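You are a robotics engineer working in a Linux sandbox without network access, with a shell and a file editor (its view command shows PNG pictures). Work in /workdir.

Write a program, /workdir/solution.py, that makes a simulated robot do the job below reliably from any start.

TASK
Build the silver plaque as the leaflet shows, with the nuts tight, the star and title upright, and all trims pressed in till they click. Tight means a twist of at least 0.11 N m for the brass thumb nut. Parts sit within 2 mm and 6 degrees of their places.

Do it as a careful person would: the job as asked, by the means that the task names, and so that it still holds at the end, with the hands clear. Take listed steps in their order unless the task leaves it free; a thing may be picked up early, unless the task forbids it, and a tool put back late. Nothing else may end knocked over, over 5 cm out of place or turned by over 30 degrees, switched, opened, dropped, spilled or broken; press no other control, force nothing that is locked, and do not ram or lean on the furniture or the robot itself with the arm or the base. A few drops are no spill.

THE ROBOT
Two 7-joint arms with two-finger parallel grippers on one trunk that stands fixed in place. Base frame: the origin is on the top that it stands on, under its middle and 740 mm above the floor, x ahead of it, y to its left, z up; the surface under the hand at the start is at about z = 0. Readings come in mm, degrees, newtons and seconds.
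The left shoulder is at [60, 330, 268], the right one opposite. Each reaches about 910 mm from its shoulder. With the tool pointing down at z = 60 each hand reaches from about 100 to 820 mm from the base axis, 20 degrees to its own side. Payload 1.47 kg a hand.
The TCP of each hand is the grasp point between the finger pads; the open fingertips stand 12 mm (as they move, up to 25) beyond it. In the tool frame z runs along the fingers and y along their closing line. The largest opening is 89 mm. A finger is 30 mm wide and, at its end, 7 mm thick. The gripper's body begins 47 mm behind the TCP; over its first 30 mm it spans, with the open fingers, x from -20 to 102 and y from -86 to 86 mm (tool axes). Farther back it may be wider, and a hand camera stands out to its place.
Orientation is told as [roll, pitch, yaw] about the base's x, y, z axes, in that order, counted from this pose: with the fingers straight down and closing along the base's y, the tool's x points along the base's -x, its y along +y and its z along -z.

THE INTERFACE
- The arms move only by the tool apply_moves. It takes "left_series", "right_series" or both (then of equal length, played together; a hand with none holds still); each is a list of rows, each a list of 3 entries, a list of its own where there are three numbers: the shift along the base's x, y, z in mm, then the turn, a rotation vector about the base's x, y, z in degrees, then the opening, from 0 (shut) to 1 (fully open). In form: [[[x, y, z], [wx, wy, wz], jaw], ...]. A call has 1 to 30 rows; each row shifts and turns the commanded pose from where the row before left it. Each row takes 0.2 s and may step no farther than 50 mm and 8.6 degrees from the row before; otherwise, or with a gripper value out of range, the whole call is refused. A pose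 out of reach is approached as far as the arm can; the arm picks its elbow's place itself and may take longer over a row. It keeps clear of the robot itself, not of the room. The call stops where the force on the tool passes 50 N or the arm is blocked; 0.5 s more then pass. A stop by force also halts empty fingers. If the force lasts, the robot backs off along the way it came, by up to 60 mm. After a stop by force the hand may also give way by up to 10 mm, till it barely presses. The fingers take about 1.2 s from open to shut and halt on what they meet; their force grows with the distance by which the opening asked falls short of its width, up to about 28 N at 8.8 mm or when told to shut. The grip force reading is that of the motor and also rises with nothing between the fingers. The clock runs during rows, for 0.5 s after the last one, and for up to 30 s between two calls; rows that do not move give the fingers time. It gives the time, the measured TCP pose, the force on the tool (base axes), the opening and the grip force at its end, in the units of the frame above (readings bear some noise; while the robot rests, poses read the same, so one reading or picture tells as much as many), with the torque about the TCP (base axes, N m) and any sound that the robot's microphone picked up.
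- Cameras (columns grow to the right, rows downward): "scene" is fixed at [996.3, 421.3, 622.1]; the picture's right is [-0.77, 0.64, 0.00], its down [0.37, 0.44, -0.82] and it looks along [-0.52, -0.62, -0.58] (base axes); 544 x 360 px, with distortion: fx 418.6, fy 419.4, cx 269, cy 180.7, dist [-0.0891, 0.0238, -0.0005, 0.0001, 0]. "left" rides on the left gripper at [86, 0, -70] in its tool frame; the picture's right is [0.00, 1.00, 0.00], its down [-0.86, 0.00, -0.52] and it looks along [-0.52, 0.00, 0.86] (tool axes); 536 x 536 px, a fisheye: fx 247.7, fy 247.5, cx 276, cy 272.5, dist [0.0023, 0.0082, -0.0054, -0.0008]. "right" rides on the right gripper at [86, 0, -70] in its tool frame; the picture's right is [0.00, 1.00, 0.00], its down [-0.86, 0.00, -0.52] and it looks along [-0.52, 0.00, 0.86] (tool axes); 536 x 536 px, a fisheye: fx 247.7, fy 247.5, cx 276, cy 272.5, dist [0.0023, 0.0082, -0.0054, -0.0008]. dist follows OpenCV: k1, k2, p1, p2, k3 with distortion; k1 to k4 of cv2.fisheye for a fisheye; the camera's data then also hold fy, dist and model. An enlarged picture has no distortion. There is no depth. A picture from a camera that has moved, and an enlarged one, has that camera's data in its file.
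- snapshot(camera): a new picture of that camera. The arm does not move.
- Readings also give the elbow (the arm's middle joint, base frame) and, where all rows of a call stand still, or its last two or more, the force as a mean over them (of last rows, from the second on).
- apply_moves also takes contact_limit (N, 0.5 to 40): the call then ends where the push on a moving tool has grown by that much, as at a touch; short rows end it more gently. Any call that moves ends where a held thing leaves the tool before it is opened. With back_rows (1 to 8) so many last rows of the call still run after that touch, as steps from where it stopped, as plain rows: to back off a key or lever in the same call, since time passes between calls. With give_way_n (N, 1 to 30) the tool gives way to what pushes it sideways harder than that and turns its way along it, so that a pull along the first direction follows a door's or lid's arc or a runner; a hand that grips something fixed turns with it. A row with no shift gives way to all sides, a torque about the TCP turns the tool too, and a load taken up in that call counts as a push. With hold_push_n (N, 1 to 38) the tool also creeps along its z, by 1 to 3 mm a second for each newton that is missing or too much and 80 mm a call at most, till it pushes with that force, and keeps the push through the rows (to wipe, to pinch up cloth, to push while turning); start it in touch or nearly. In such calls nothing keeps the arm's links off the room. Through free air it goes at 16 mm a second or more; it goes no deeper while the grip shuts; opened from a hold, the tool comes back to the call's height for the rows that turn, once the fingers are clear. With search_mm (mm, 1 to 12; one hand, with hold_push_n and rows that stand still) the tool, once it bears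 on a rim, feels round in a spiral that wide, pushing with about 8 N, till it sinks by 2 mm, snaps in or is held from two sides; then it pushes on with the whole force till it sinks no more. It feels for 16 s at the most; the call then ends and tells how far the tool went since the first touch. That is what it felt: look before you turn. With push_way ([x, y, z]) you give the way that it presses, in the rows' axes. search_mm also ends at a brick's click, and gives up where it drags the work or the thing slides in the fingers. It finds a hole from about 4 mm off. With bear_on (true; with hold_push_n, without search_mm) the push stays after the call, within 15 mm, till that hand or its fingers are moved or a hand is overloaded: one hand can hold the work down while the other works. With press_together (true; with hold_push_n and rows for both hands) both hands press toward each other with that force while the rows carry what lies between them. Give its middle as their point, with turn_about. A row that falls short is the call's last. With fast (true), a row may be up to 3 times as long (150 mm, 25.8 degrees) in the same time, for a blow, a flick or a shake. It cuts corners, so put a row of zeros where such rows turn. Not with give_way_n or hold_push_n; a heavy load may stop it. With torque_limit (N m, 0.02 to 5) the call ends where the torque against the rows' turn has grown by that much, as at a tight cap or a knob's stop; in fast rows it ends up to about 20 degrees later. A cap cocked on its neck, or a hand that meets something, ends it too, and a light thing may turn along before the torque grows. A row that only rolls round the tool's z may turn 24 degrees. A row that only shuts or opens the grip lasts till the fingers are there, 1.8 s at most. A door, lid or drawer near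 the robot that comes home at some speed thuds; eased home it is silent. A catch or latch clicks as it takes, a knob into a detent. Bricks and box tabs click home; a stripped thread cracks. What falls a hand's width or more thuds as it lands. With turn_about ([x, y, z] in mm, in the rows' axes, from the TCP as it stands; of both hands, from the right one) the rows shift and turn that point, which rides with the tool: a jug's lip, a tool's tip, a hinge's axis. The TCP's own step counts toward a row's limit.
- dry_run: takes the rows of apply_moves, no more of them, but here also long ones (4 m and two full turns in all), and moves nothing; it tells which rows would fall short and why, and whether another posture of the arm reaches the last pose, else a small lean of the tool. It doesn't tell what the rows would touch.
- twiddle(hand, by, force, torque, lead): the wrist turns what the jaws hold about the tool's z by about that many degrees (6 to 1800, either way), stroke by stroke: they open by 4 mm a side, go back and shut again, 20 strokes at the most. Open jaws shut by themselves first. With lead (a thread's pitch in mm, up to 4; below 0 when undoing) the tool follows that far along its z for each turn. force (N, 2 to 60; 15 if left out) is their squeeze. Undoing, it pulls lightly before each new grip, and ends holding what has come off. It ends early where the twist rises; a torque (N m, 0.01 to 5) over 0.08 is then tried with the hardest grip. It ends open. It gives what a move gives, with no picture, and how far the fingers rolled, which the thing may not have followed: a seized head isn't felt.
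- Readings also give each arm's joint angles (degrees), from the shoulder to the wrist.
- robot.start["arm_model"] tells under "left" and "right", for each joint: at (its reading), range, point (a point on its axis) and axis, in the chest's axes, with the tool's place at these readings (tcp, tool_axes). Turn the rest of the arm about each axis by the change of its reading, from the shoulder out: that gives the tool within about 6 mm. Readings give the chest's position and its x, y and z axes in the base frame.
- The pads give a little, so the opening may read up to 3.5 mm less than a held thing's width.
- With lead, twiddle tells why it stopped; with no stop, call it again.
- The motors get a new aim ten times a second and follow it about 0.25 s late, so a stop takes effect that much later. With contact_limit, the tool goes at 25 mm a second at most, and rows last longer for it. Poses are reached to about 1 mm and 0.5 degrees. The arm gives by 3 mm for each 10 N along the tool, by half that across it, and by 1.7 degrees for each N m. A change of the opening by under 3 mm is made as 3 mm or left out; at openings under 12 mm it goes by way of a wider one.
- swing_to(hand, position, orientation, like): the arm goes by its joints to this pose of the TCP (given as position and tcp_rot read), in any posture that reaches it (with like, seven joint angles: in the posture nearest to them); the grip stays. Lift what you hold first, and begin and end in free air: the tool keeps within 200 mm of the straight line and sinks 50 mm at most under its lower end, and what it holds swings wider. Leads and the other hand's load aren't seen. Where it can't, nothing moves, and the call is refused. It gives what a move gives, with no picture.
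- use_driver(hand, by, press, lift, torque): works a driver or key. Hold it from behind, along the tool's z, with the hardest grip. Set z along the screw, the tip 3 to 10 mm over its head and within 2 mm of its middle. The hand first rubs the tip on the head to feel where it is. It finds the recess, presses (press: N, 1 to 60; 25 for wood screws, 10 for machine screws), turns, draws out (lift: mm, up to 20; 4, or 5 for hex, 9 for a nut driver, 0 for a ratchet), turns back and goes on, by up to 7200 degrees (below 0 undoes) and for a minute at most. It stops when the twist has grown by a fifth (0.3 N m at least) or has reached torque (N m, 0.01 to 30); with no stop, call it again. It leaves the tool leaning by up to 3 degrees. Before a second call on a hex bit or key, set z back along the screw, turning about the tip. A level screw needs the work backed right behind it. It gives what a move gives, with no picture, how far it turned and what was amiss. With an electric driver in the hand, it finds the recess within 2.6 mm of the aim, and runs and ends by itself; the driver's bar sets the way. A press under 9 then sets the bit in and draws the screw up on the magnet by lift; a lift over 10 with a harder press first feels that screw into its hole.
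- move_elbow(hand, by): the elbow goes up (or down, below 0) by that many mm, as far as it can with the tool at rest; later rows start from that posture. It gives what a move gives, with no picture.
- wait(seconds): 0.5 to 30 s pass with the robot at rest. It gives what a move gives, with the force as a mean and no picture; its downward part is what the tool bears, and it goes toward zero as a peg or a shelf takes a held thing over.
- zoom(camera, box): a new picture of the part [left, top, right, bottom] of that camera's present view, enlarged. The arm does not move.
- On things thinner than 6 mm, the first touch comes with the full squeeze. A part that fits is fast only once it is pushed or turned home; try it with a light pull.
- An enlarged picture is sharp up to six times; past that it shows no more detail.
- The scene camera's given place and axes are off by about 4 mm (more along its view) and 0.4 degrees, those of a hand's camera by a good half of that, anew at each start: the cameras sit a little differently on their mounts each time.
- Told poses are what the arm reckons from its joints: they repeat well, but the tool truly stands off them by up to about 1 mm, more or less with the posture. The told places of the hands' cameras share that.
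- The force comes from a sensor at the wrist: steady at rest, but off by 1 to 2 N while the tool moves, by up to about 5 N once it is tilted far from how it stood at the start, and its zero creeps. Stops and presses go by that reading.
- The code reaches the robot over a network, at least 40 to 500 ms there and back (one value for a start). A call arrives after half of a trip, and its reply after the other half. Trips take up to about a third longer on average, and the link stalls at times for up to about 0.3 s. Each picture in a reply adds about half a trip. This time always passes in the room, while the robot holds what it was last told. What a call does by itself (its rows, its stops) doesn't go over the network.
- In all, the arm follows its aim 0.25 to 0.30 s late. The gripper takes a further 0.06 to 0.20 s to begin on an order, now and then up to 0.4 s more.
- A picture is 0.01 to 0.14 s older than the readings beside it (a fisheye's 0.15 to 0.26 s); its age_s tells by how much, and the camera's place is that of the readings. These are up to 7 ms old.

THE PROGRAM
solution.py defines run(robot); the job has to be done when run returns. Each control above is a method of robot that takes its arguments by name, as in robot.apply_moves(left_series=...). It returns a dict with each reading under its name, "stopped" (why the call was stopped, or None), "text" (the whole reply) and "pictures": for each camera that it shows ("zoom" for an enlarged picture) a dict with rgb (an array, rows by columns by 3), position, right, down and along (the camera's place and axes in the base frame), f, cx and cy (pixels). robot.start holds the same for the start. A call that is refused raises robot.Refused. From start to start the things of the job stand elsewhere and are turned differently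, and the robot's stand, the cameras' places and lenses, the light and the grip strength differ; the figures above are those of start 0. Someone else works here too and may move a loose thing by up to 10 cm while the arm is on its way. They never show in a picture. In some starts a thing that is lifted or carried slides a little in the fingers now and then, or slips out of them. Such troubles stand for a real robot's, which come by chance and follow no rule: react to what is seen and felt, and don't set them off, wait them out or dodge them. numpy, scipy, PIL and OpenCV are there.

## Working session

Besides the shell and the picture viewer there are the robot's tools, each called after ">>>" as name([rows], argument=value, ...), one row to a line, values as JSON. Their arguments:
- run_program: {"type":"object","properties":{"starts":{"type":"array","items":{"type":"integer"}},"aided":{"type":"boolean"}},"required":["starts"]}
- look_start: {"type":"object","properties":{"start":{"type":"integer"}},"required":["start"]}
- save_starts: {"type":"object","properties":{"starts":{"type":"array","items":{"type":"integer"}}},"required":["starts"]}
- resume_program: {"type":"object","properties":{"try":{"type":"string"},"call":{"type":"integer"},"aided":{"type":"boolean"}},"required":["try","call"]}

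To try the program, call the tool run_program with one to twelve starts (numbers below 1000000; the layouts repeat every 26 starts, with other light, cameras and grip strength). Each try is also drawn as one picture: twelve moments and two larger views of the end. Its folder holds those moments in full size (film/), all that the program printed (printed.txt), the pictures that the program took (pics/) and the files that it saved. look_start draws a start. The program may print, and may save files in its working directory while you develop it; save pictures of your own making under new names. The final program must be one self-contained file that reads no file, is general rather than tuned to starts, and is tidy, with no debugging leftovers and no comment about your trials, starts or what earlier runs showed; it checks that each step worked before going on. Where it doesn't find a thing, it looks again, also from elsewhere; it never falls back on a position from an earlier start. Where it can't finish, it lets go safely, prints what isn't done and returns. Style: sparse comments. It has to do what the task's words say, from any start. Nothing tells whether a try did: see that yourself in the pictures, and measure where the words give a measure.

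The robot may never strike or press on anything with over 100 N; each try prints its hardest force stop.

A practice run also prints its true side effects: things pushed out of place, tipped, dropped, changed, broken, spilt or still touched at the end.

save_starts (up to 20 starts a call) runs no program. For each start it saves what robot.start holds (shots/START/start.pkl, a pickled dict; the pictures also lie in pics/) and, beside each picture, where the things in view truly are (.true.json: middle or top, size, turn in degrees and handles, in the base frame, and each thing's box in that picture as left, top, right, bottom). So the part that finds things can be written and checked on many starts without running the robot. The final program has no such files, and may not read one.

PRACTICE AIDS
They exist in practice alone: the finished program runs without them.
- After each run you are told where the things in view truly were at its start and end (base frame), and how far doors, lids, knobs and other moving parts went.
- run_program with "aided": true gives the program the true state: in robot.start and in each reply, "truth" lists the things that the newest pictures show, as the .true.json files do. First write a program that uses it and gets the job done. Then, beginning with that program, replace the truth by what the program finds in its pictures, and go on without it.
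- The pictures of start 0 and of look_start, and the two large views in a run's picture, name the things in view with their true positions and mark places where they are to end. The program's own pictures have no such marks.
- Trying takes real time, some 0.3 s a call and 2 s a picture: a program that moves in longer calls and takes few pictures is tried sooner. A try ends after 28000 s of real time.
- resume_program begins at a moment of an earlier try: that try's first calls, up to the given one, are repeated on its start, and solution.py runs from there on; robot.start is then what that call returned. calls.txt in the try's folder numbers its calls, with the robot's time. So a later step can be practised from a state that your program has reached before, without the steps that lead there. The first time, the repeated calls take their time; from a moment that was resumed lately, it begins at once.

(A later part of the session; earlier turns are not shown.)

```bash
cd /workdir; cat src/e_arm.py; cat dev/fv.py
```

```text
class Trouble(Exception):
    """A step did not work."""


SAFE_HEIGHT = 112.0
GIVE = np.array([0.12, 0.12, 0.3])  # mm by which the arm gives for each newton


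def finger_boxes(gap):
    """The spans of the pads, their backing and the knuckles, in the tool's frame."""
    tip, half = tip_reach(gap), gap / 2
    return [spans for side in (-1, 1) for spans in (
        ((-15, 15), (side * half, side * (half + 6.5)), (tip - 40, tip)),
        ((-9, 9), (side * half, side * (half + 12.5)), (tip - 45, tip - 8)),
        ((-15, 15), (side * min(half, 12), side * (1.45 * half + 30)), (-60, tip - 42)))]


BODY = ((-25, 28), (-62, 62), (-130, -45))
WRIST = (0, 0, -247)


def yaw_of_tool(at):
    return yaw_of(at[:3, :3] @ FINGERS_DOWN)


def upright(at, height):
    return pose((*at[:2, 3], height), tool_axes(yaw_of_tool(at)))


def leans(at):
    return bool(at[2, 2] > -0.95)


def cramped(joints):
    """By how many degrees the upper arm is too near to the leaflet's top edge, or wound up too far."""
    inward, down, twist = joints[:3]
    return max(10 - inward, down - inward - 18, abs(down) - 52, abs(twist) - 75)


class Arm:
    """One arm; aim is the pose that it has been told to hold."""

    def __init__(self, rig, side):
        self.rig, self.side = rig, side
        self.mount, self.model = Mount(), rig.reading["arm_model"][side]
        first = View(rig.reading["pictures"][side], self.mount)
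        self.lens, self.mount.white = first.lens, white_of(first.rgb)
        self.sign = 1 if side == "left" else -1
        self.shoulder = np.array([60.0, 330.0 * self.sign, 268.0])
        self.opening, self.aim, self.load = self.gap, self.at, None

    def read(self, name):
        return self.rig.reading[f"{self.side}_{name}"]

    @property
    def at(self):
        axes = Rotation.from_euler("xyz", self.read("tcp_rot"), degrees=True).as_matrix()
        return pose(self.read("position"), axes @ FINGERS_DOWN)

    @property
    def gap(self):
        return self.read("finger_gap")

    @property
    def joints(self):
        return np.array(self.read("joint angles"), float)

    @property
    def force(self):
        return np.array(self.read("ft_force"), float)

    def middle(self, place):
        """The yaw at which the wrist is near the middle of its range, over that place."""
        return 155 * self.sign + bearing(place[:2] - self.shoulder[:2])

    def beyond(self, goal):
        """How far goal lies outside the reach of a nearly straight arm."""
        wrist = carry(goal, WRIST) - self.shoulder
        return norm(wrist[:2]) - 76 - np.sqrt(max(640 ** 2 - wrist[2] ** 2, 0))

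    def strain(self, goal):
        return abs(wrap(yaw_of_tool(goal) - self.middle(goal[:3, 3]))) + 360 * (self.beyond(goal) > 0)

    def rates(self, joints):
        """How the tool shifts, in metres, and turns with each joint."""
        moved, axes = np.eye(4), []
        for angle, at, point, axis in zip(joints, self.model["at"], self.model["point"], self.model["axis"]):
            axes.append((carry(moved, point), moved[:3, :3] @ axis))
            moved = moved @ pose(point, turn(np.multiply(axis, angle - at))) @ inverse(pose(point))
        tcp = carry(moved, self.model["tcp"])
        return np.array([np.r_[np.cross(axis, tcp - point) / 1000, axis] for point, axis in axes]).T

    def cramp(self, joints, rows):
        """How cramped the arm gets on these rows, along which its joints turn as little as they can."""
        worst = cramped(joints)
        for shift, by, _ in rows:
            joints = joints + np.linalg.pinv(self.rates(joints)) @ np.r_[np.degrees(shift) / 1000, by]
            worst = max(worst, cramped(joints))
        return worst

    def swivel(self, goals):
        """Swings the elbow round, with the tool at rest, if the arm would get cramped on its way through the goals."""
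        rows = self.rows(goals)
        options = [(self.cramp(self.joints, rows), [])]
        for side in (1, -1) * int(options[0][0] > 0):
            way = [self.joints]
            for count in range(1, 7):
                idle = np.linalg.svd(self.rates(way[-1]))[2][-1]
                way.append(way[-1] + 22 * side * np.sign(idle[0] - idle[2]) * idle)
                options.append((max(self.cramp(way[-1], rows), -12) + count, way[1:]))
        orientation = Rotation.from_matrix(self.aim[:3, :3] @ FINGERS_DOWN).as_euler("xyz", degrees=True)
        for like in min(options, key=lambda option: option[0])[1]:
            if self.rig.call("swing_to", hand=self.side, position=self.aim[:3, 3].tolist(),
                             orientation=orientation.tolist(), like=like.tolist())["stopped"]:
                self.aim = self.at
                break

    def rows(self, goals, step=48.0, pause=0):
        """Rows from the aim through the goals, which keep the wrist in its range."""
        rows, last = [], self.aim
        near = self.middle(last[:3, 3]) + self.sign * self.joints[6]
        for goal in goals:
            yaws = [around + wrap(yaw_of_tool(a) - around)
                    for a, around in ((last, near), (goal, self.middle(goal[:3, 3])))]
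            leans = [turn(-UP * yaw) @ a[:3, :3] for yaw, a in zip(yaws, (last, goal))]
            lean, shift = turn_of(leans[1] @ leans[0].T), goal[:3, 3] - last[:3, 3]
            rolls = norm(shift) + norm(lean) + abs(last[2, 2] + 1) < 1e-6
            swing = np.hypot(yaws[1] - yaws[0], norm(lean)) / (23.0 if rolls else 8.2)
            count = int(np.ceil(max(norm(shift) / step, swing, 1e-6)))
            axes = [turn(UP * np.interp(k, (0, 1), yaws)) @ turn(lean * k) @ leans[0]
                    for k in np.linspace(0, 1, count + 1)]
            rows += [self.row(shift / count, turn_of(b @ a.T)) for a, b in zip(axes, axes[1:])] + [self.row()] * pause
            last, near = goal, yaws[1]
        return rows

    def row(self, shift=(0, 0, 0), by=(0, 0, 0), opening=None):
        return [[round(float(v), 4) for v in shift], [round(float(v), 4) for v in by],
                float(np.clip((self.opening if opening is None else opening) / 89, 0, 1))]

    def play(self, rows, aim=None, **options):
        """Runs the rows, which end at aim if that is known, and tells why they stopped, if they did."""
        for first in range(0, len(rows), 30):
            stopped = self.rig.call("apply_moves", **{f"{self.side}_series": rows[first:first + 30]},
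                                    **options)["stopped"]
            if stopped:
                break
        self.aim = self.at if stopped or aim is None else aim
        if self.load and self.gap < self.load.width - 4:
            raise Trouble(f"the {self.load.kind.name} has slipped out")
        return stopped

    def off(self, goal, point=(0, 0, 0)):
        """The shift of a point of the tool, and the turn, that are still missing to goal."""
        at = self.at
        return carry(goal, point) - carry(at, point), turn_of(goal[:3, :3] @ at[:3, :3].T)

    def go(self, *goals, step=48.0):
        for _ in range(3):
            stopped = self.play(self.rows(goals, step, 1), goals[-1])
            shift, angle = self.off(goals[-1])
            if stopped or (norm(shift) < 2.5 and norm(angle) < 1.5):
                break
            self.aim, goals = self.at, goals[-1:]
        if stopped or norm(shift) > 4 or norm(angle) > 3:
            raise Trouble(f"the {self.side} hand did not get to {goals[-1][:3, 3].round()}")
        self.aim = nudged(goals[-1], -0.3 * np.r_[shift, angle])

    def travel(self, goal, opening=None, then=()):
        """Goes up, across with the fingers down, and down to goal, with the elbow set for the poses that come then."""
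        start = self.aim
        heights = [max(a[2, 3], SAFE_HEIGHT) for a in (start, goal)]
        top = shifted(goal, UP * (heights[1] - goal[2, 3]))
        up = [shifted(start, UP * (heights[0] - start[2, 3]))] * int(start[2, 3] < SAFE_HEIGHT - 3)
        if abs(self.joints[2]) > 90:
            # Only an arm that is drawn in can unwind.
            up.append(pose(self.shoulder + (330, 0, -30), tool_axes(155 * self.sign)))
        across = [upright(start, heights[0])] * leans(start) + [upright(goal, heights[1]) if leans(goal) else top]
        down = [top] * leans(goal) + [goal] * int(goal[2, 3] < heights[1])
        if opening is not None:
            self.opening = opening
        if self.cramp(self.joints, self.rows([*up, *across, *down, *then])) <= 0:
            self.go(*up, *across, *down)
        else:
            for stage, ahead in ((up, []), (across, across), (down, [*down, *then])):
                if ahead:
                    self.swivel(ahead)
                if stage:
                    self.go(*stage)
        if opening is not None and abs(self.gap - opening) > 2.5:
            self.grip(opening)

    def settle(self, goal, within, point=(0, 0, 25)):
        """Takes out what the arm is still off goal; it ignores steps of a millimetre, so it comes anew."""
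        for _ in range(3):
            shift, angle = self.off(goal, point)
            if norm(shift[:2]) < within and abs(shift[2]) < 0.4 + within and norm(angle) < 0.1 + within:
                break
            shift -= np.cross(np.radians(angle), goal[:3, :3] @ point)
            away = np.cross(UP, heading(bearing(goal[:3, 3] - self.shoulder))) + 3 * UP
            self.play([self.row(0.65 * shift + away, 0.65 * angle + UP), self.row(-away, -UP), self.row()])
        self.aim = goal

    def feel(self, down, limit=2.0, step=1.2, way=-UP):
        """Moves slowly down by so much, and tells whether something was met on the way."""
        goal = shifted(self.aim, way * down)
        return bool(self.play(self.rows([goal], step), goal, contact_limit=limit))

    def rise(self, by=14.0):
        if self.feel(-by, 7.0, 3.5):
            raise Trouble(f"the {self.side} hand is caught")

    def grip(self, opening):
        self.opening = opening
        self.play([self.row()], self.aim)

    def ease(self, rest):
        """Gives way until the force on the tool is back at rest."""
        for _ in range(4):
            if norm(self.force - rest) < 2.5:
                break
            self.play([self.row(GIVE * (self.force - rest)), self.row()])
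        self.aim = self.at

    def search(self, width):
        """Feels round under a light push until the held part sinks in."""
        rest = self.force
        self.play([self.row()] * 3, hold_push_n=8, search_mm=width)
        self.ease(rest)

    def press(self, force, done=lambda: False):
        """Pushes down harder and harder, giving way to the sides, until done() or up to that force."""
        rest = self.force
        for _ in range(8):
            load = self.force - rest
            if done() or (load[2] > force - 2 and norm(load[:2]) < force / 5):
                break
            step = GIVE * (*load[:2], -min(10.0, force - load[2]))
            if self.play([self.row(step / 2)] * 2 + [self.row()]):
                break
        self.ease(rest)

    def look(self, points=None):
        """A picture of the hand's camera, enlarged round the points if any are given."""
        if points is None:
            picture = self.rig.picture("snapshot", camera=self.side)[self.side]
        else:
            frame = zoom_box(self.lens, carry(inverse(self.at @ CAMERA @ self.mount.fix), points))
            picture = self.rig.picture("zoom", camera=self.side, box=frame)["zoom"]
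        view = View(picture, self.mount)
        view.tool = view.told @ inverse(CAMERA)
        view.hide([carry(view.tool, box(*spans)) for spans in [BODY] + finger_boxes(self.gap)])
        return view

    def look_from(self, goal, points=None, opening=None):
        """Looks from goal, or from as near to it as the arm reaches."""
        inward = heading(bearing(self.shoulder - goal[:3, 3]))
        self.travel(shifted(goal, inward * max(self.beyond(goal) + 12, 0)), opening)
        return self.look(points)


class Rig:
    def __init__(self, robot):
        self.robot, self.reading, self.clicks = robot, dict(robot.start), 0
        self.left, self.right = Arm(self, "left"), Arm(self, "right")

    def ask(self, name, **arguments):
        try:
            reply = getattr(self.robot, name)(**arguments)
        except self.robot.Refused as refusal:
            raise Trouble(f"{name} was refused: {refusal}") from refusal
        self.clicks += sum(line.startswith("heard") and ("snap" in line or "click" in line)
                           for line in reply["text"].splitlines())
        return reply

    def call(self, name, **arguments):
        self.reading = self.ask(name, **arguments)
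        return self.reading

    def picture(self, name, **arguments):
        return self.ask(name, **arguments)["pictures"]
"""overlay logged fits: fv.py run picno [picno...]"""
import sys; sys.path.insert(0,'/workdir/dev')
from dbg import *
def allpk(f):
    out=[]
    with open(f,'rb') as h:
        while True:
            try: out.append(pickle.load(h))
            except EOFError: return out
def pic(run,n): return glob.glob(f'/workdir/runs/{run}/{n:03d}_*.view')[0]
import json
def JV(path):
    d=json.load(open(path.replace('.png','.json'))); d['rgb']=cv2.imread(path)[...,::-1].copy(); d.setdefault('model',None); return View(d,Mount())
```

```bash
cd /workdir; sed -n 74,81p runs/031_start52/log.txt | cut -c1-200; sed -n 594,605p runs/031_start52/log.txt | cut -c1-200; echo; grep -n -E "====|TROUBLE|TAKE|LOCATE|leant" runs/031_start56/log.txt | cut -c1-170 | grep -E "collar|step 1[0-3]"; grep -n "force" runs/031_start5[68]/log.txt | grep -v "torque" | grep -i "50 N\|passed\|stop" | cut -c1-420 | head
```

```text
#58 84s l go<travel<look_from 2 [485.7, -3.1, 112.1] [-0.1, 0.0, -115.0] F [0.4, -0.5, 0.2] Tz 0.0 gap 36.0 0.2 q [48, 22, -12, 109, 6, 50, 99] 
   pic 029_look_from
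#60 87s l go<travel<look_from 12 [485.8, -3.2, 112.5] [-0.2, 0.2, 159.8] F [-0.1, 0.0, -0.1] Tz 0.0 gap 36.0 0.1 q [39, 21, -1, 110, 0, 49, 18] 
   pic 030_look_from
#62 90s l go<travel<look_from 12 [485.8, -3.1, 112.3] [-0.2, -0.2, 69.7] F [0.1, 0.0, 0.1] Tz 0.0 gap 36.0 0.0 q [26, 22, 14, 110, -7, 50, -68] 
   pic 031_look_from
   LOCATE collar [485.43  -6.63  -1.08] tilt 0 yaw 0.0 q 0.49 from [485.6  -2.8  10. ]
#64 92s l go<travel<look_from 2 [522.7, 16.6, 112.4] [-0.1, -0.1, 69.9] F [0.0, -0.1, 0.2] Tz -0.01 gap 36.0 0.1 q [23, 25, 13, 105, -7, 51, -71] 
!!!! TROUBLE the collar lies where it cannot be gripped ['put_collar', 'fetch']
#449 726s l go<travel<look_from 9 [399.9, 5.5, 230.4] [0.0, 0.3, 179.8] F [0.0, -0.1, 0.2] Tz 0.0 gap 36.0 0.1 q [43, 0, 1, 117, 0, 63, 44] 
   pic 114_look_from
#451 728s l go<travel<look_from 5 [559.9, 6.7, 229.9] [0.0, 0.1, 180.0] F [0.4, -0.4, 0.0] Tz 0.0 gap 36.0 0.0 q [40, 25, -10, 84, 4, 71, 30] 
   pic 115_look_from
#453 730s l go<travel<look_from 5 [560.1, 186.4, 230.5] [0.0, 0.2, 180.0] F [-0.1, -0.4, 0.1] Tz 0.01 gap 36.0 0.0 q [30, 10, -15, 105, 3, 65, 14] 
   pic 116_look_from
#455 732s l go<travel<look_from 5 [399.8, 186.5, 230.3] [0.0, 0.2, 180.0] F [0.2, -0.3, 0.2] Tz -0.01 gap 36.4 0.0 q [32, -20, -9, 136, -3, 63, 26] 
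   pic 117_look_from
   fit survey<refresh<fetch [462.61  97.13   0.  ] tilt 0 yaw -3.6 d [0.03 0.55 0.   0.   0.   0.11] q 0.46
!!!! TROUBLE the collar lies where it cannot be gripped ['put_collar', 'fetch']
#457 741s l go<travel<look_from 5 [399.7, 6.1, 230.6] [-0.3, 0.0, 180.0] F [0.1, -0.3, 0.2] Tz 0.0 gap 36.0 0.0 q [40, 0, 4, 116, 0, 64, 44] 

93:   LOCATE collar [458.5  166.83   4.15] tilt 0 yaw 0.0 q 0.52 from [458.6 166.2  10. ]
114:   LOCATE collar [612.62 216.85   0.47] tilt 0 yaw 0.0 q 0.71 from [612.8 216.6  10. ]
121:   LOCATE collar [569.65 256.54   6.25] tilt 0 yaw 0.0 q 0.78 from [569.6 256.2  10. ]
142:   LOCATE collar [598.96 371.78   6.59] tilt 0 yaw 0.0 q 0.76 from [598.4 372.6  10. ]
744:==== step 10 collar after call 581 real 1321
757:   TAKE collar [569.65 256.54  32.76] yaw 150 held [ 0.    0.   26.76] open 24.6 score 12.4
781:==== step 11 collar after call 608 real 1413
785:   TAKE collar [598.96 371.78  32.76] yaw 165 held [ 0.    0.   26.76] open 24.6 score 12.4
810:==== step 12 collar after call 628 real 1498
814:   TAKE collar [458.5  159.83  30.91] yaw 90 held [-7.    0.   26.76] open 24.6 score 11.5
819:!!!! TROUBLE the fingers missed the collar ['put_collar', 'fetch', 'pick', '_take2', 'take', 'close_on']
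835:   TAKE collar [619.62 216.85  26.76] yaw -180 held [-7.    0.   26.76] open 20.6 score 8.8
862:==== step 13 collar after call 667 real 1609
866:   TAKE collar [458.5  159.83  30.91] yaw 90 held [-7.    0.   26.76] open 24.6 score 11.5
870:!!!! TROUBLE the fingers missed the collar ['put_collar', 'fetch', 'pick', '_take2', 'take', 'close_on']
886:   TAKE collar [458.5  159.83  30.91] yaw 90 held [-7.    0.   26.76] open 24.6 score 11.3
891:!!!! TROUBLE the fingers missed the collar ['put_collar', 'fetch', 'pick', '_take2', 'take', 'close_on']
908:   TAKE collar [458.5  159.83  30.91] yaw 90 held [-7.    0.   26.76] open 24.6 score 11.5
912:!!!! TROUBLE the fingers missed the collar ['put_collar', 'fetch', 'pick', '_take2', 'take', 'close_on']
928:   TAKE collar [458.5  159.83  30.91] yaw 90 held [-7.    0.   26.76] open 24.6 score 11.5
932:!!!! TROUBLE the fingers missed the collar ['put_collar', 'fetch', 'pick', '_take2', 'take', 'close_on']
948:   TAKE collar [458.5  159.83  30.91] yaw 90 held [-7.    0.   26.76] open 24.6 score 11.5
952:!!!! TROUBLE the fingers missed the collar ['put_collar', 'fetch', 'pick', '_take2', 'take', 'close_on']
968:   TAKE collar [458.5  159.83  30.91] yaw 90 held [-7.    0.   26.76] open 24.6 score 11.6
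972:!!!! TROUBLE the fingers missed the collar ['put_collar', 'fetch', 'pick', '_take2', 'take', 'close_on']
988:   TAKE collar [458.5  159.83  30.91] yaw 90 held [-7.    0.   26.76] open 24.6 score 11.5
992:!!!! TROUBLE the fingers missed the collar ['put_collar', 'fetch', 'pick', '_take2', 'take', 'close_on']
runs/031_start56/log.txt:187:#156 276s l feel<set_down<tidy 13 [556.5, 210.5, 32.7] [0.4, 65.0, 124.4] F [0.2, -0.3, 1.3] Tz 0.02 gap 14.0 16.7 q [23, 31, -28, 134, 115, 69, -156] ['stopped in row 10 (left hand): the force on th']
runs/031_start56/log.txt:240:#201 362s l feel<set_down<tidy 13 [559.1, 207.1, 35.0] [0.0, 44.5, 123.9] F [0.1, 0.3, 1.3] Tz -0.01 gap 14.0 27.5 q [26, 24, -21, 131, 101, 40, -138] ['stopped in row 9 (left hand): the force on the']
runs/031_start56/log.txt:261:#219 401s l feel<set_down<tidy 13 [559.2, 206.6, 36.0] [0.0, 40.7, 123.9] F [-0.1, 0.2, 1.1] Tz 0.01 gap 14.0 20.3 q [24, 23, -17, 130, 95, 35, -132] ['stopped in row 10 (left hand): the force on th']
runs/031_start56/log.txt:281:#236 440s l feel<set_down<tidy 13 [512.1, 210.3, 32.4] [0.1, 65.0, 124.2] F [0.0, -0.2, 1.6] Tz 0.03 gap 14.0 19.0 q [25, 27, -30, 142, 116, 70, -160] ['stopped in row 9 (left hand): the force on the']
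runs/031_start56/log.txt:302:#254 480s l feel<set_down<tidy 13 [516.6, 203.7, 35.4] [0.0, 32.9, 124.8] F [-0.1, 0.1, 1.3] Tz 0.01 gap 13.6 19.8 q [34, 17, -21, 137, 90, 27, -124] ['stopped in row 9 (left hand): the force on the']
runs/031_start56/log.txt:323:#272 518s l feel<set_down<tidy 13 [513.9, 208.2, 34.5] [0.2, 44.4, 124.4] F [0.1, -0.1, 1.4] Tz 0.01 gap 13.6 19.9 q [30, 18, -24, 139, 104, 39, -142] ['stopped in row 9 (left hand): the force on the']
runs/031_start56/log.txt:346:#292 560s l feel<set_down<tidy 13 [514.1, 207.1, 36.3] [0.2, 41.5, 124.2] F [0.0, 0.0, 1.4] Tz 0.03 gap 14.0 20.1 q [30, 17, -22, 139, 101, 35, -138] ['stopped in row 10 (left hand): the force on th']
runs/031_start56/log.txt:366:#309 597s l feel<set_down<tidy 13 [405.3, 335.6, 34.2] [-0.1, -12.4, -155.2] F [0.0, 0.3, 0.8] Tz 0.04 gap 40.0 27.3 q [53, 12, -55, 144, 22, 43, 5] ['stopped in row 8 (left hand): the force on the']
runs/031_start56/log.txt:482:#384 721s r feel<insert<bring 19 [453.6, 76.7, 72.7] [-0.8, 0.8, -90.8] F [0.2, 0.6, 1.0] Tz 0.0 gap 59.6 27.6 q [42, 29, 3, 104, -1, 46, -43] ['stopped in row 5 (right hand): the force on th']
runs/031_start56/log.txt:491:#393 738s r feel<touch<lay 28 [437.6, 77.9, 80.1] [-0.1, 0.0, -90.9] F [0.4, 0.7, 0.1] Tz 0.01 gap 0.0 22.8 q [44, 27, 4, 107, -2, 47, -40] ['stopped in row 10 (right hand): the force on t']
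```

```bash
cd /workdir; sed -n 86,93p runs/031_start56/log.txt | cut -c1-120; sed -n 810,834p runs/031_start56/log.txt | cut -c1-260; grep -n "50 N\|past\|backed\|overload" runs/031_start56/log.txt runs/031_start58/log.txt | cut -c1-520; cat dev/dbg.py; cat src/b_vision.py | sed -n 1,120p
```

```text
   LOCATE blue gem [397.61 194.18  10.63] tilt 0 yaw 0.0 q 0.81 from [396.2 195.   10. ]
#72 129s l go<travel<look_from 3 [458.6, 165.8, 112.1] [0.0, 0.0, 70.1] F [0.0, 0.0, 0.0] Tz -0.01 gap 35.6 0.0 q [70, 4
   pic 030_look_from
#74 132s l go<travel<look_from 12 [458.5, 166.3, 112.0] [0.1, 0.0, 159.9] F [-0.1, -0.2, 0.2] Tz 0.0 gap 35.6 0.1 q [78,
   pic 031_look_from
#76 136s l go<travel<look_from 12 [458.3, 165.9, 111.6] [0.1, 0.0, -114.9] F [-0.2, 0.0, 0.3] Tz -0.01 gap 35.6 0.0 q [8
   pic 032_look_from
   LOCATE collar [458.5  166.83   4.15] tilt 0 yaw 0.0 q 0.52 from [458.6 166.2  10. ]
==== step 12 collar after call 628 real 1498
#629 1207s l go<travel<confirm 8 [458.2, 159.8, 75.5] [0.2, 0.0, 90.0] F [0.0, 0.4, 0.5] Tz 0.02 gap 24.8 0.1 q [51, 9, -28, 136, 7, 37, -72] 
   pic 169_confirm
   fit confirm<pick<fetch [457.56 167.39   4.15] tilt 0 yaw 0.0 d [-0.94  0.56  0.    0.    0.    0.  ] q 0.46
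   TAKE collar [458.5  159.83  30.91] yaw 90 held [-7.    0.   26.76] open 24.6 score 11.5
#631 1209s l go<close_on<take 4 [458.1, 160.2, 41.3] [0.2, 0.0, 90.0] F [0.0, 0.5, 0.5] Tz 0.03 gap 24.8 0.0 q [49, 14, -25, 136, 12, 32, -76] 
#632 1210s l settle<close_on<take 3 [458.6, 160.3, 42.8] [0.1, 0.1, 90.0] F [0.0, 0.4, 0.5] Tz 0.02 gap 24.8 0.1 q [49, 14, -25, 136, 11, 32, -75] 
#633 1212s l feel<close_on<take 5 [458.8, 159.5, 31.9] [0.1, 0.1, 90.0] F [-0.1, 0.4, 0.5] Tz 0.02 gap 24.8 0.2 q [48, 16, -24, 136, 13, 30, -76] 
#634 1214s l grip<close_on<take 1 [459.1, 160.0, 32.9] [0.0, 0.1, 90.0] F [-0.5, 0.4, 3.5] Tz 0.03 gap 8.4 0.1 q [48, 15, -24, 136, 13, 30, -76] 
!!!! TROUBLE the fingers missed the collar ['put_collar', 'fetch', 'pick', '_take2', 'take', 'close_on']
#635 1216s l grip<release<let_go 1 [459.4, 159.9, 33.0] [0.0, 0.1, 90.0] F [-0.1, 0.3, 3.2] Tz 0.02 gap 13.2 0.1 q [48, 16, -24, 136, 13, 30, -76] 
#636 1217s l feel<rise<release 4 [458.6, 159.8, 45.5] [0.0, 0.1, 90.0] F [0.0, 0.5, 0.3] Tz 0.02 gap 13.2 0.1 q [49, 13, -25, 136, 11, 32, -75] 
#637 1219s l go<travel<let_go 5 [458.6, 160.5, 112.5] [0.0, 0.1, 90.0] F [0.0, 0.5, 0.5] Tz 0.03 gap 13.2 0.0 q [50, 3, -27, 134, 2, 43, -69] 
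#638 1222s l go<travel<look_from 12 [400.1, 194.3, 230.3] [0.0, 0.3, -179.9] F [0.1, 0.4, 0.4] Tz 0.03 gap 36.4 0.0 q [43, -21, -19, 137, -8, 64, 28] 
   pic 170_look_from
#640 1225s l go<travel<look_from 5 [561.0, 193.8, 229.7] [0.0, 0.0, 179.9] F [-0.1, 0.4, 0.3] Tz 0.02 gap 36.4 0.0 q [38, 10, -25, 105, 5, 66, 12] 
   pic 171_look_from
#642 1228s l go<travel<look_from 5 [559.9, 374.5, 230.1] [0.0, 0.1, 179.9] F [-0.1, 0.4, 0.4] Tz 0.01 gap 36.4 0.1 q [25, 7, -32, 109, 4, 65, -8] 
   pic 172_look_from
#644 1231s l go<travel<look_from 5 [399.9, 373.7, 230.2] [0.0, 0.1, 179.9] F [-0.1, 0.4, 0.3] Tz 0.02 gap 36.4 0.0 q [26, -29, -30, 140, -15, 66, 6] 
   pic 173_look_from
   fit survey<refresh<fetch [450.01 284.21   0.  ] tilt 0 yaw -0.1 d [ 0.04 -0.04  0.    0.    0.   -0.  ] q 0.80
#646 1238s l go<travel<confirm 10 [619.9, 216.9, 71.5] [0.0, 0.0, 179.9] F [-0.2, 0.4, 0.3] Tz 0.02 gap 20.4 0.1 q [32, 32, -24, 103, 17, 48, 0] 
   pic 174_confirm
   fit confirm<pick<fetch [612.51 216.53   0.  ] tilt 0 yaw 0.0 d [-0.11 -0.32  0.    0.    0.    0.  ] q 0.74
runs/031_start56/log.txt:911:#706 1346s l grip<close_on<take 1 [458.5, 159.2, 32.8] [-0.1, -0.2, 90.0] F [-1.1, 0.5, 4.0] Tz 0.02 gap 2.4 0.4 q [46, 15, -22, 136, 11, 30, -75] ['stops so far: 1, the hardest at 50 N', 'stopped in row 1 (left hand): the force on the tool passed its limit at 50 N (the readings are from after the stop); the commanded pose is now the measured one']
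runs/031_start56/log.txt:913:#707 1348s l grip<release<let_go 1 [458.5, 159.2, 33.0] [-0.1, -0.2, 90.0] F [-0.4, 0.4, 0.7] Tz 0.01 gap 6.8 0.1 q [46, 15, -22, 136, 11, 30, -74] ['stops so far: 1, the hardest at 50 N']
runs/031_start56/log.txt:914:#708 1349s l feel<rise<release 4 [458.3, 159.8, 46.4] [-0.1, -0.2, 90.0] F [-0.1, 0.5, 0.2] Tz 0.01 gap 6.8 0.1 q [47, 13, -23, 136, 9, 32, -73] ['stops so far: 1, the hardest at 50 N']
runs/031_start56/log.txt:915:#709 1351s l go<travel<let_go 5 [458.8, 160.1, 111.8] [0.0, 0.1, 90.0] F [-0.1, 0.4, 0.2] Tz 0.01 gap 6.8 0.1 q [47, 3, -24, 134, 2, 43, -69] ['stops so far: 1, the hardest at 50 N']
runs/031_start56/log.txt:916:#710 1354s l go<travel<look_from 12 [399.9, 194.6, 229.3] [-0.1, 0.4, 179.8] F [-0.1, 0.3, 0.4] Tz 0.02 gap 35.6 0.1 q [39, -21, -16, 137, -7, 63, 27] ['stops so far: 1, the hardest at 50 N']
runs/031_start56/log.txt:918:#712 1357s l go<travel<look_from 5 [560.8, 194.7, 229.5] [-0.1, 0.1, -179.8] F [-0.1, 0.2, 0.3] Tz 0.02 gap 35.6 0.2 q [35, 10, -21, 106, 4, 65, 13] ['stops so far: 1, the hardest at 50 N']
runs/031_start56/log.txt:920:#714 1360s l go<travel<look_from 5 [559.7, 375.3, 229.4] [0.1, 0.1, 179.9] F [-0.3, 0.4, 0.3] Tz 0.01 gap 35.6 0.1 q [22, 7, -29, 110, 4, 64, -8] ['stops so far: 1, the hardest at 50 N']
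runs/031_start56/log.txt:922:#716 1363s l go<travel<look_from 5 [399.8, 374.6, 229.5] [0.0, 0.2, 179.9] F [0.0, 0.4, 0.1] Tz 0.02 gap 35.6 0.0 q [22, -28, -26, 140, -13, 65, 4] ['stops so far: 1, the hardest at 50 N']
runs/031_start56/log.txt:925:#718 1370s l go<travel<confirm 14 [457.8, 160.4, 76.0] [0.1, -0.2, 90.0] F [-0.2, 0.4, 0.1] Tz 0.01 gap 24.8 0.1 q [46, 8, -22, 136, 5, 37, -70] ['stops so far: 1, the hardest at 50 N']
runs/031_start56/log.txt:929:#720 1372s l go<close_on<take 4 [458.9, 159.5, 41.8] [0.0, -0.2, 90.1] F [0.0, 0.3, 0.4] Tz 0.01 gap 24.8 0.0 q [47, 14, -23, 136, 10, 32, -74] ['stops so far: 1, the hardest at 50 N']
runs/031_start56/log.txt:930:#721 1374s l feel<close_on<take 5 [458.6, 159.7, 30.9] [0.0, -0.2, 90.1] F [-0.1, 0.5, 0.4] Tz 0.03 gap 24.8 0.2 q [47, 16, -22, 136, 12, 30, -75] ['stops so far: 1, the hardest at 50 N']
runs/031_start56/log.txt:931:#722 1376s l grip<close_on<take 1 [460.2, 159.0, 32.9] [-0.2, -0.2, 90.1] F [0.5, 0.6, 4.5] Tz 0.0 gap 8.0 0.1 q [47, 15, -23, 136, 11, 30, -75] ['stops so far: 1, the hardest at 50 N']
runs/031_start56/log.txt:933:#723 1377s l grip<release<let_go 1 [460.2, 159.0, 33.1] [0.0, -0.2, 90.1] F [0.0, 0.3, 0.9] Tz 0.02 gap 13.2 0.1 q [47, 16, -23, 136, 11, 30, -75] ['stops so far: 1, the hardest at 50 N']
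runs/031_start56/log.txt:934:#724 1379s l feel<rise<release 4 [458.1, 159.0, 44.9] [-0.1, -0.2, 90.1] F [0.0, 0.3, 0.0] Tz 0.01 gap 13.2 0.1 q [47, 13, -23, 136, 9, 32, -74] ['stops so far: 1, the hardest at 50 N']
runs/031_start56/log.txt:935:#725 1381s l go<travel<let_go 5 [458.5, 159.3, 111.9] [0.0, -0.3, 90.1] F [-0.4, 0.4, 0.1] Tz 0.02 gap 13.2 0.0 q [48, 3, -25, 134, 2, 43, -68] ['stops so far: 1, the hardest at 50 N']
runs/031_start56/log.txt:936:#726 1384s l go<travel<look_from 12 [400.1, 193.8, 229.9] [-0.1, 0.3, -180.0] F [-0.1, 0.2, 0.1] Tz 0.01 gap 36.4 0.0 q [40, -21, -16, 137, -7, 63, 28] ['stops so far: 1, the hardest at 50 N']
runs/031_start56/log.txt:938:#728 1387s l go<travel<look_from 5 [560.3, 193.8, 229.5] [-0.2, 0.0, 179.9] F [-0.2, 0.5, 0.2] Tz 0.01 gap 36.4 0.1 q [36, 10, -22, 105, 4, 66, 12] ['stops so far: 1, the hardest at 50 N']
runs/031_start56/log.txt:940:#730 1390s l go<travel<look_from 5 [560.0, 373.9, 229.8] [-0.1, 0.1, 180.0] F [-0.1, 0.3, 0.3] Tz 0.02 gap 36.4 0.0 q [23, 7, -29, 110, 4, 64, -8] ['stops so far: 1, the hardest at 50 N']
runs/031_start56/log.txt:942:#732 1392s l go<travel<look_from 5 [400.0, 373.9, 229.4] [0.0, -0.1, -179.9] F [-0.1, 0.3, 0.3] Tz 0.02 gap 36.4 0.1 q [23, -28, -26, 140, -13, 66, 4] ['stops so far: 1, the hardest at 50 N']
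runs/031_start56/log.txt:945:#734 1399s l go<travel<confirm 14 [458.8, 159.5, 75.9] [0.1, -0.2, 90.1] F [-0.2, 0.3, 0.4] Tz 0.01 gap 24.4 0.1 q [46, 8, -23, 136, 5, 37, -70] ['stops so far: 1, the hardest at 50 N']
runs/031_start56/log.txt:949:#736 1402s l go<close_on<take 4 [458.7, 159.2, 42.0] [0.1, -0.2, 90.2] F [-0.2, 0.4, 0.3] Tz 0.02 gap 24.4 0.2 q [48, 14, -24, 136, 10, 32, -74] ['stops so far: 1, the hardest at 50 N']
runs/031_start56/log.txt:950:#737 1403s l feel<close_on<take 5 [458.3, 158.9, 31.0] [0.1, -0.2, 90.2] F [-0.2, 0.2, 0.1] Tz 0.02 gap 24.4 0.1 q [47, 16, -23, 136, 12, 30, -75] ['stops so far: 1, the hardest at 50 N']
runs/031_start56/log.txt:951:#738 1405s l grip<close_on<take 1 [459.0, 158.5, 33.0] [0.1, -0.2, 90.2] F [-0.9, 0.4, 4.0] Tz 0.03 gap 8.8 0.1 q [48, 15, -23, 136, 12, 30, -75] ['stops so far: 1, the hardest at 50 N']
runs/031_start56/log.txt:953:#739 1406s l grip<release<let_go 1 [458.9, 158.5, 33.1] [0.1, -0.2, 90.2] F [-0.2, 0.2, 0.4] Tz 0.02 gap 13.6 0.1 q [48, 15, -23, 136, 12, 30, -75] ['stops so far: 1, the hardest at 50 N']
runs/031_start56/log.txt:954:#740 1408s l feel<rise<release 4 [458.7, 158.9, 45.4] [0.1, -0.2, 90.2] F [-0.3, 0.4, 0.1] Tz 0.02 gap 13.6 0.2 q [48, 13, -24, 136, 10, 32, -74] ['stops so far: 1, the hardest at 50 N']
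runs/031_start56/log.txt:955:#741 1410s l go<travel<let_go 5 [458.5, 159.4, 111.8] [0.1, -0.2, 90.2] F [-0.2, 0.4, 0.2] Tz 0.02 gap 13.6 0.2 q [49, 4, -26, 134, 2, 43, -68] ['stops so far: 1, the hardest at 50 N']
runs/031_start56/log.txt:956:#742 1413s l go<travel<look_from 12 [400.2, 193.0, 229.3] [-0.2, 0.2, -179.9] F [-0.3, 0.2, 0.3] Tz 0.02 gap 35.6 0.1 q [41, -21, -17, 137, -7, 63, 28] ['stops so far: 1, the hardest at 50 N']
runs/031_start56/log.txt:958:#744 1416s l go<travel<look_from 5 [560.3, 194.1, 229.6] [0.2, -0.1, 180.0] F [-0.4, 0.4, 0.3] Tz 0.01 gap 35.6 0.2 q [36, 10, -23, 105, 4, 66, 12] ['stops so far: 1, the hardest at 50 N']
runs/031_start56/log.txt:960:#746 1419s l go<travel<look_from 5 [560.3, 373.5, 229.5] [0.2, 0.0, 180.0] F [-0.3, 0.3, 0.3] Tz 0.02 gap 35.6 0.1 q [23, 7, -30, 109, 4, 65, -8] ['stops so far: 1, the hardest at 50 N']
runs/031_start56/log.txt:962:#748 1421s l go<travel<look_from 5 [399.7, 373.6, 230.0] [0.1, 0.1, -180.0] F [-0.1, 0.5, 0.2] Tz 0.02 gap 35.6 0.0 q [23, -28, -27, 140, -14, 66, 5] ['stops so far: 1, the hardest at 50 N']
runs/031_start56/log.txt:965:#750 1428s l go<travel<confirm 14 [458.5, 159.9, 76.5] [-0.2, 0.0, 89.9] F [-0.3, 0.2, 0.3] Tz 0.02 gap 24.8 0.1 q [47, 8, -24, 136, 5, 37, -71] ['stops so far: 1, the hardest at 50 N']
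runs/031_start56/log.txt:969:#752 1431s l go<close_on<take 4 [458.2, 159.7, 42.4] [-0.2, 0.0, 89.9] F [-0.2, 0.3, 0.3] Tz 0.01 gap 24.8 0.1 q [50, 14, -26, 137, 11, 31, -75] ['stops so far: 1, the hardest at 50 N']
runs/031_start56/log.txt:970:#753 1433s l feel<close_on<take 5 [458.3, 159.7, 31.5] [-0.2, 0.0, 89.9] F [-0.2, 0.2, 0.3] Tz 0.02 gap 24.8 0.1 q [49, 16, -25, 137, 13, 30, -76] ['stops so far: 1, the hardest at 50 N']
runs/031_start56/log.txt:971:#754 1435s l grip<close_on<take 1 [459.7, 158.6, 33.1] [0.0, 0.2, 90.0] F [0.5, -0.1, 4.4] Tz 0.02 gap 8.8 0.1 q [48, 16, -24, 136, 13, 30, -76] ['stops so far: 1, the hardest at 50 N']
runs/031_start56/log.txt:973:#755 1436s l grip<release<let_go 1 [459.4, 158.7, 33.4] [0.2, 0.1, 89.9] F [-0.1, 0.5, 1.1] Tz 0.03 gap 14.0 0.1 q [49, 16, -24, 136, 13, 30, -76] ['stops so far: 1, the hardest at 50 N']
runs/031_start56/log.txt:974:#756 1438s l feel<rise<release 4 [458.5, 159.5, 45.0] [0.1, 0.1, 89.9] F [-0.5, 0.3, 0.3] Tz 0.02 gap 14.0 0.1 q [49, 13, -25, 136, 11, 32, -75] ['stops so far: 1, the hardest at 50 N']
runs/031_start56/log.txt:975:#757 1440s l go<travel<let_go 5 [458.2, 159.5, 112.8] [0.1, 0.1, 90.0] F [-0.1, 0.4, 0.3] Tz 0.03 gap 14.0 0.1 q [50, 3, -27, 134, 2, 43, -69] ['stops so far: 1, the hardest at 50 N']
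runs/031_start56/log.txt:976:#758 1443s l go<travel<look_from 12 [400.1, 193.6, 230.4] [0.2, 0.0, -179.8] F [-0.2, 0.2, 0.3] Tz 0.01 gap 36.0 0.1 q [42, -21, -18, 136, -7, 64, 28] ['stops so far: 1, the hardest at 50 N']
runs/031_start56/log.txt:978:#760 1446s l go<travel<look_from 5 [560.2, 194.1, 229.8] [0.1, 0.0, -179.8] F [-0.4, 0.4, 0.2] Tz 0.02 gap 36.0 0.2 q [38, 10, -24, 106, 4, 66, 12] ['stops so far: 1, the hardest at 50 N']
runs/031_start56/log.txt:980:#762 1449s l go<travel<look_from 5 [560.1, 374.3, 230.1] [0.1, 0.1, -179.8] F [-0.2, 0.3, 0.3] Tz 0.01 gap 36.0 0.0 q [24, 7, -31, 109, 4, 65, -8] ['stops so far: 1, the hardest at 50 N']
runs/031_start56/log.txt:982:#764 1452s l go<travel<look_from 5 [399.8, 374.4, 230.0] [0.0, 0.1, -179.8] F [-0.3, 0.2, 0.3] Tz 0.02 gap 36.0 0.0 q [24, -28, -28, 140, -14, 66, 5] ['stops so far: 1, the hardest at 50 N']
runs/031_start56/log.txt:985:#766 1459s l go<travel<confirm 14 [458.1, 159.4, 75.9] [-0.2, 0.1, 89.7] F [-0.4, 0.3, 0.1] Tz 0.02 gap 24.0 0.0 q [49, 8, -25, 136, 6, 36, -72] ['stops so far: 1, the hardest at 50 N']
runs/031_start56/log.txt:989:#768 1461s l go<close_on<take 4 [458.5, 159.7, 42.2] [-0.2, 0.1, 89.7] F [-0.2, 0.3, 0.3] Tz 0.01 gap 24.0 0.1 q [50, 14, -26, 136, 12, 31, -76] ['stops so far: 1, the hardest at 50 N']
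runs/031_start56/log.txt:990:#769 1463s l feel<close_on<take 5 [458.8, 159.6, 31.3] [-0.2, 0.1, 89.7] F [-0.3, 0.2, 0.2] Tz 0.03 gap 24.0 0.0 q [50, 16, -26, 136, 14, 30, -77] ['stops so far: 1, the hardest at 50 N']
runs/031_start56/log.txt:991:#770 1464s l grip<close_on<take 1 [459.0, 159.7, 33.1] [-0.2, 0.1, 89.7] F [-1.1, 0.5, 3.9] Tz 0.03 gap 8.4 0.3 q [50, 16, -26, 136, 13, 30, -77] ['stops so far: 1, the hardest at 50 N']
runs/031_start56/log.txt:993:#771 1466s l grip<release<let_go 1 [458.9, 159.4, 33.1] [-0.3, 0.1, 89.8] F [-0.7, 0.7, 4.6] Tz 0.02 gap 13.2 0.5 q [50, 16, -26, 136, 13, 30, -77] ['stops so far: 1, the hardest at 50 N']
runs/031_start56/log.txt:994:#772 1468s l feel<rise<release 4 [458.5, 159.5, 45.2] [-0.2, 0.1, 89.7] F [-0.4, 0.1, 0.1] Tz 0.02 gap 13.2 0.1 q [50, 13, -26, 136, 11, 32, -75] ['stops so far: 1, the hardest at 50 N']
runs/031_start56/log.txt:995:#773 1469s l go<travel<let_go 5 [457.9, 159.9, 112.5] [-0.2, 0.1, 89.7] F [-0.4, 0.1, 0.2] Tz 0.02 gap 13.2 0.0 q [52, 3, -28, 134, 2, 42, -69] ['stops so far: 1, the hardest at 50 N']
runs/031_start56/log.txt:998:#774 1471s l go<travel<look_from 3 [414.2, 162.9, 134.9] [-0.3, 0.1, 89.7] F [-0.3, 0.0, 0.1] Tz 0.02 gap 13.2 0.1 q [52, -8, -27, 142, -5, 46, -61] ['stops so far: 1, the hardest at 50 N']
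runs/031_start56/log.txt:1003:#777 1474s l go<travel<park 8 [450.1, 419.7, 270.7] [-0.2, 0.0, 90.0] F [-0.6, 0.2, 0.1] Tz 0.02 gap 13.2 0.1 q [38, -22, -45, 125, -16, 72, -89] ['stops so far: 1, the hardest at 50 N']
import sys; sys.path.insert(0,'/workdir'); sys.path.insert(0,'/workdir/dev')
from sol import *
import pickle, glob, json
from vis import load, loadj
from mont import mont
np.set_printoptions(precision=2, suppress=True, linewidth=160)
def V(path, mount): return View(load(path), mount)
def overlay(view, items, k=1, crop=None):
    im = cv2.resize(view.rgb[..., 2::-1].astype(np.uint8), None, fx=k, fy=k, interpolation=cv2.INTER_CUBIC)
    allp=[]
    for (shape, at), col in zip(items, [(0,255,255),(255,0,255),(0,0,255),(255,255,0)]*9):
        p, t = shape.contour(carry(inverse(at), view.place)); u = (view.project(carry(at, p)) + .5) * k - .5; allp.append(u)
        for q in u:
            if abs(q).max()<1e4: cv2.circle(im, tuple(int(round(v*8)) for v in q), 5, col, -1, cv2.LINE_AA, 3)
    if crop:
        u=np.concatenate(allp); c=(u.min(0)+u.max(0))/2; r=(u.max(0)-u.min(0)).max()/2*crop
        im=cv2.getRectSubPix(im,(int(2*r),int(2*r)),tuple(map(float,c)))
    return im
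def p6(a): return np.r_[a[:3,3], turn_of(a[:3,:3])]
def show(ims, cols=3, size=500): mont('/workdir/v/a.png', ims, cols, size)
def rect(hx,hy,c=0,cx=0,cy=0,z=0):
    p=[(hx,hy-c),(hx-c,hy),(-hx+c,hy),(-hx,hy-c),(-hx,-hy+c),(-hx+c,-hy),(hx-c,-hy),(hx,-hy+c)] if c else [(hx,hy),(-hx,hy),(-hx,-hy),(hx,-hy)]
    return np.array([(x+cx,y+cy,z) for x,y in p],float)
def rectify(view, at, x0,x1,y0,y1,z=0,res=0.1,grid=5):
    X,Y=np.meshgrid(np.arange(x0,x1,res),np.arange(y1,y0,-res))
    im=cv2.remap(view.rgb,*view.project(carry(at,np.stack([X,Y,X*0+z],-1))).astype(np.float32).transpose(2,0,1),cv2.INTER_CUBIC)
    im=np.clip(im,0,255).astype(np.uint8)[...,::-1].copy()
    if grid:
        for x in np.arange(np.ceil(x0/grid)*grid,x1,grid):
            for y in np.arange(np.ceil(y0/grid)*grid,y1,grid):
                cv2.circle(im,(int(round((x-x0)/res)),int(round((y1-y)/res))),2 if (x%(2*grid)==0 and y%(2*grid)==0) else 1,(0,255,255) if x or y else (0,0,255),-1)
    return im
def LV(path, mount=None):
    d=pickle.load(open(path.replace('.png','').replace('.view','')+'.view','rb')); v=View.__new__(View)
    v.rgb=cv2.imread(path.replace('.png','').replace('.view','')+'.png')[...,::-1].astype(np.float32); v.lens=d['lens']; v.told=d['told']; v.tool=d['tool']
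    v.hidden=None if d['hidden'] is None else cv2.imdecode(d['hidden'],0)
    if mount is None: mount=Mount(); mount.fix=d['fix']; mount.white=d.get('white',mount.white)
    v.mount=mount; v.blurs={}; return v
def rundir(i): return f'/workdir/runs/005_start{i}' if i<2 else f'/workdir/runs/006_start{i}' if i<14 else f'/workdir/runs/007_start{i}'

import sol
BYNAME={k.name:k for k in sol.KINDS}
def captures(run):
    found,white=pickle.load(open(run+'/found.pkl','rb'))
    for n,(k,s,a) in enumerate(found):
        vs=[LV(f) for f in sorted(glob.glob(f'{run}/*_p{n:02d}_*.view'))]
        for v in vs: v.mount.white=white
        yield n,BYNAME[k],a,vs


class Mount:
    """How far a camera sits off its told place, in the camera's own frame."""

    def __init__(self):
        self.fix = np.eye(4)
        self.white = np.ones(3, np.float32)
        self.known = False


class View:
    def __init__(self, picture, mount):
        self.rgb = np.asarray(picture["rgb"], np.float32)
        self.lens = {key: picture.get(key) for key in ("f", "fy", "cx", "cy", "dist", "model")}
        axes = np.column_stack([picture[key] for key in ("right", "down", "along")])
        self.told = pose(picture["position"], Rotation.from_matrix(axes).as_matrix())
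        self.mount = mount
        self.hidden = self.tool = None
        self.blurs = {}

    @property
    def pose(self):
        return self.told @ self.mount.fix

    @property
    def place(self):
        return self.pose[:3, 3]

    def within(self, frame):
        """The same view, with that frame in place of the base's."""
        out = copy.copy(self)
        out.told = inverse(frame) @ self.told
        return out

    def riding(self):
        return self.within(self.tool)

    def project(self, points, camera=None):
        return through_lens(self.lens, carry(inverse(self.pose if camera is None else camera), points))

    def scale(self, points):
        """Pixels per mm at these points."""
        seen = carry(inverse(self.pose), points)
        depth = norm(seen) if self.lens["model"] == "fisheye" else seen[..., 2]
        return self.lens["f"] / np.maximum(depth, 1.0)

    def sample(self, pixels, image=None):
        grid = pixels.astype(np.float32).reshape(len(pixels), -1, 2)
        image = self.rgb if image is None else image
        out = cv2.remap(image, grid[..., 0], grid[..., 1], cv2.INTER_LINEAR, borderMode=cv2.BORDER_REPLICATE)
        return out.reshape(pixels.shape[:-1] + image.shape[2:])

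    def blurred(self, radius):
        radius = max(0.7, round(2 * radius) / 2)
        if radius not in self.blurs:
            self.blurs[radius] = cv2.GaussianBlur(self.rgb, (0, 0), radius)
        return self.blurs[radius]

    def hide(self, boxes):
        """Marks what lies behind these convex bodies as not seen."""
        if self.hidden is None:
            self.hidden = np.zeros(self.rgb.shape[:2], np.uint8)
        for corners in boxes:
            points = np.concatenate([(corners + k * (corners[:, None] - corners)).reshape(-1, 3) for k in (0.25, 0.5)])
            ahead = carry(inverse(self.pose), points)[:, 2] > 8
            if ahead.any():
                rim = cv2.convexHull(self.project(points[ahead]).clip(-1e4, 1e4).round().astype(np.int32))
                cv2.fillConvexPoly(self.hidden, rim, 255)

    def shows(self, pixels, margin=2):
        rows, columns = self.rgb.shape[:2]
        inside = (pixels >= margin).all(-1) & (pixels <= (columns - 1 - margin, rows - 1 - margin)).all(-1)
        if self.hidden is not None:
            inside &= self.sample(pixels, self.hidden) == 0
        return inside


def through_lens(lens, seen):
    f, k = np.array([lens["f"], lens["fy"] or lens["f"]]), lens["dist"]
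    centre = np.array([lens["cx"], lens["cy"]])
    if lens["model"] == "fisheye":
        radius = np.maximum(norm(seen[..., :2]), 1e-9)
        angle = np.arctan2(radius, seen[..., 2])
        bent = angle * np.polyval([k[3], k[2], k[1], k[0], 1], angle ** 2)
        return centre + f * seen[..., :2] * (bent / radius)[..., None]
    plane = seen[..., :2] / np.maximum(seen[..., 2:], 1e-3)
    if k is not None:
        plane = plane * np.polyval([k[4], k[1], k[0], 1], np.minimum((plane ** 2).sum(-1), 1.5))[..., None]
    return centre + f * plane


def zoom_box(lens, seen):
    """The box of a fisheye's picture whose undistorted enlargement takes in these points."""
    plane = np.clip(seen[:, :2] / np.maximum(seen[:, 2:], 1), (-1.0, -1.75), (1.0, 0.25))
    half = max(np.ptp(plane, axis=0).max() / 2, 0.19)
    centre = np.clip((plane.min(0) + plane.max(0)) / 2, (half - 1, half - 1.75), 1 - half)
    corners = through_lens(lens, box(*(centre[:, None] + (-half, half)), [1])).reshape(2, 2, 2)
    sides = corners[0, :, 0].max(), corners[:, 0, 1].max(), corners[1, :, 0].min(), corners[:, 1, 1].min()
    return [int(np.clip(round(side), 0, 535)) for side in sides]


def along_loop(corners, spacing, margin=0.0):
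    """Points and unit tangents spread evenly round a closed polygon."""
    sides = np.roll(corners, -1, 0) - corners
    lengths = norm(sides)
    ends = np.cumsum(lengths)
    count = max(8, int(ends[-1] / spacing))
    run = (np.arange(count) + 0.5) * ends[-1] / count
    side = np.searchsorted(ends, run)
    left = ends[side] - run
    tangents = sides[side] / lengths[side, None]
    points = corners[side] + tangents * (lengths[side] - left)[:, None]
    keep = np.minimum(left, lengths[side] - left) >= np.minimum(margin, 0.3 * lengths[side])
    return points[keep], tangents[keep]


class Face:
    """A flat top face, given by loops that have the face on their left."""
```

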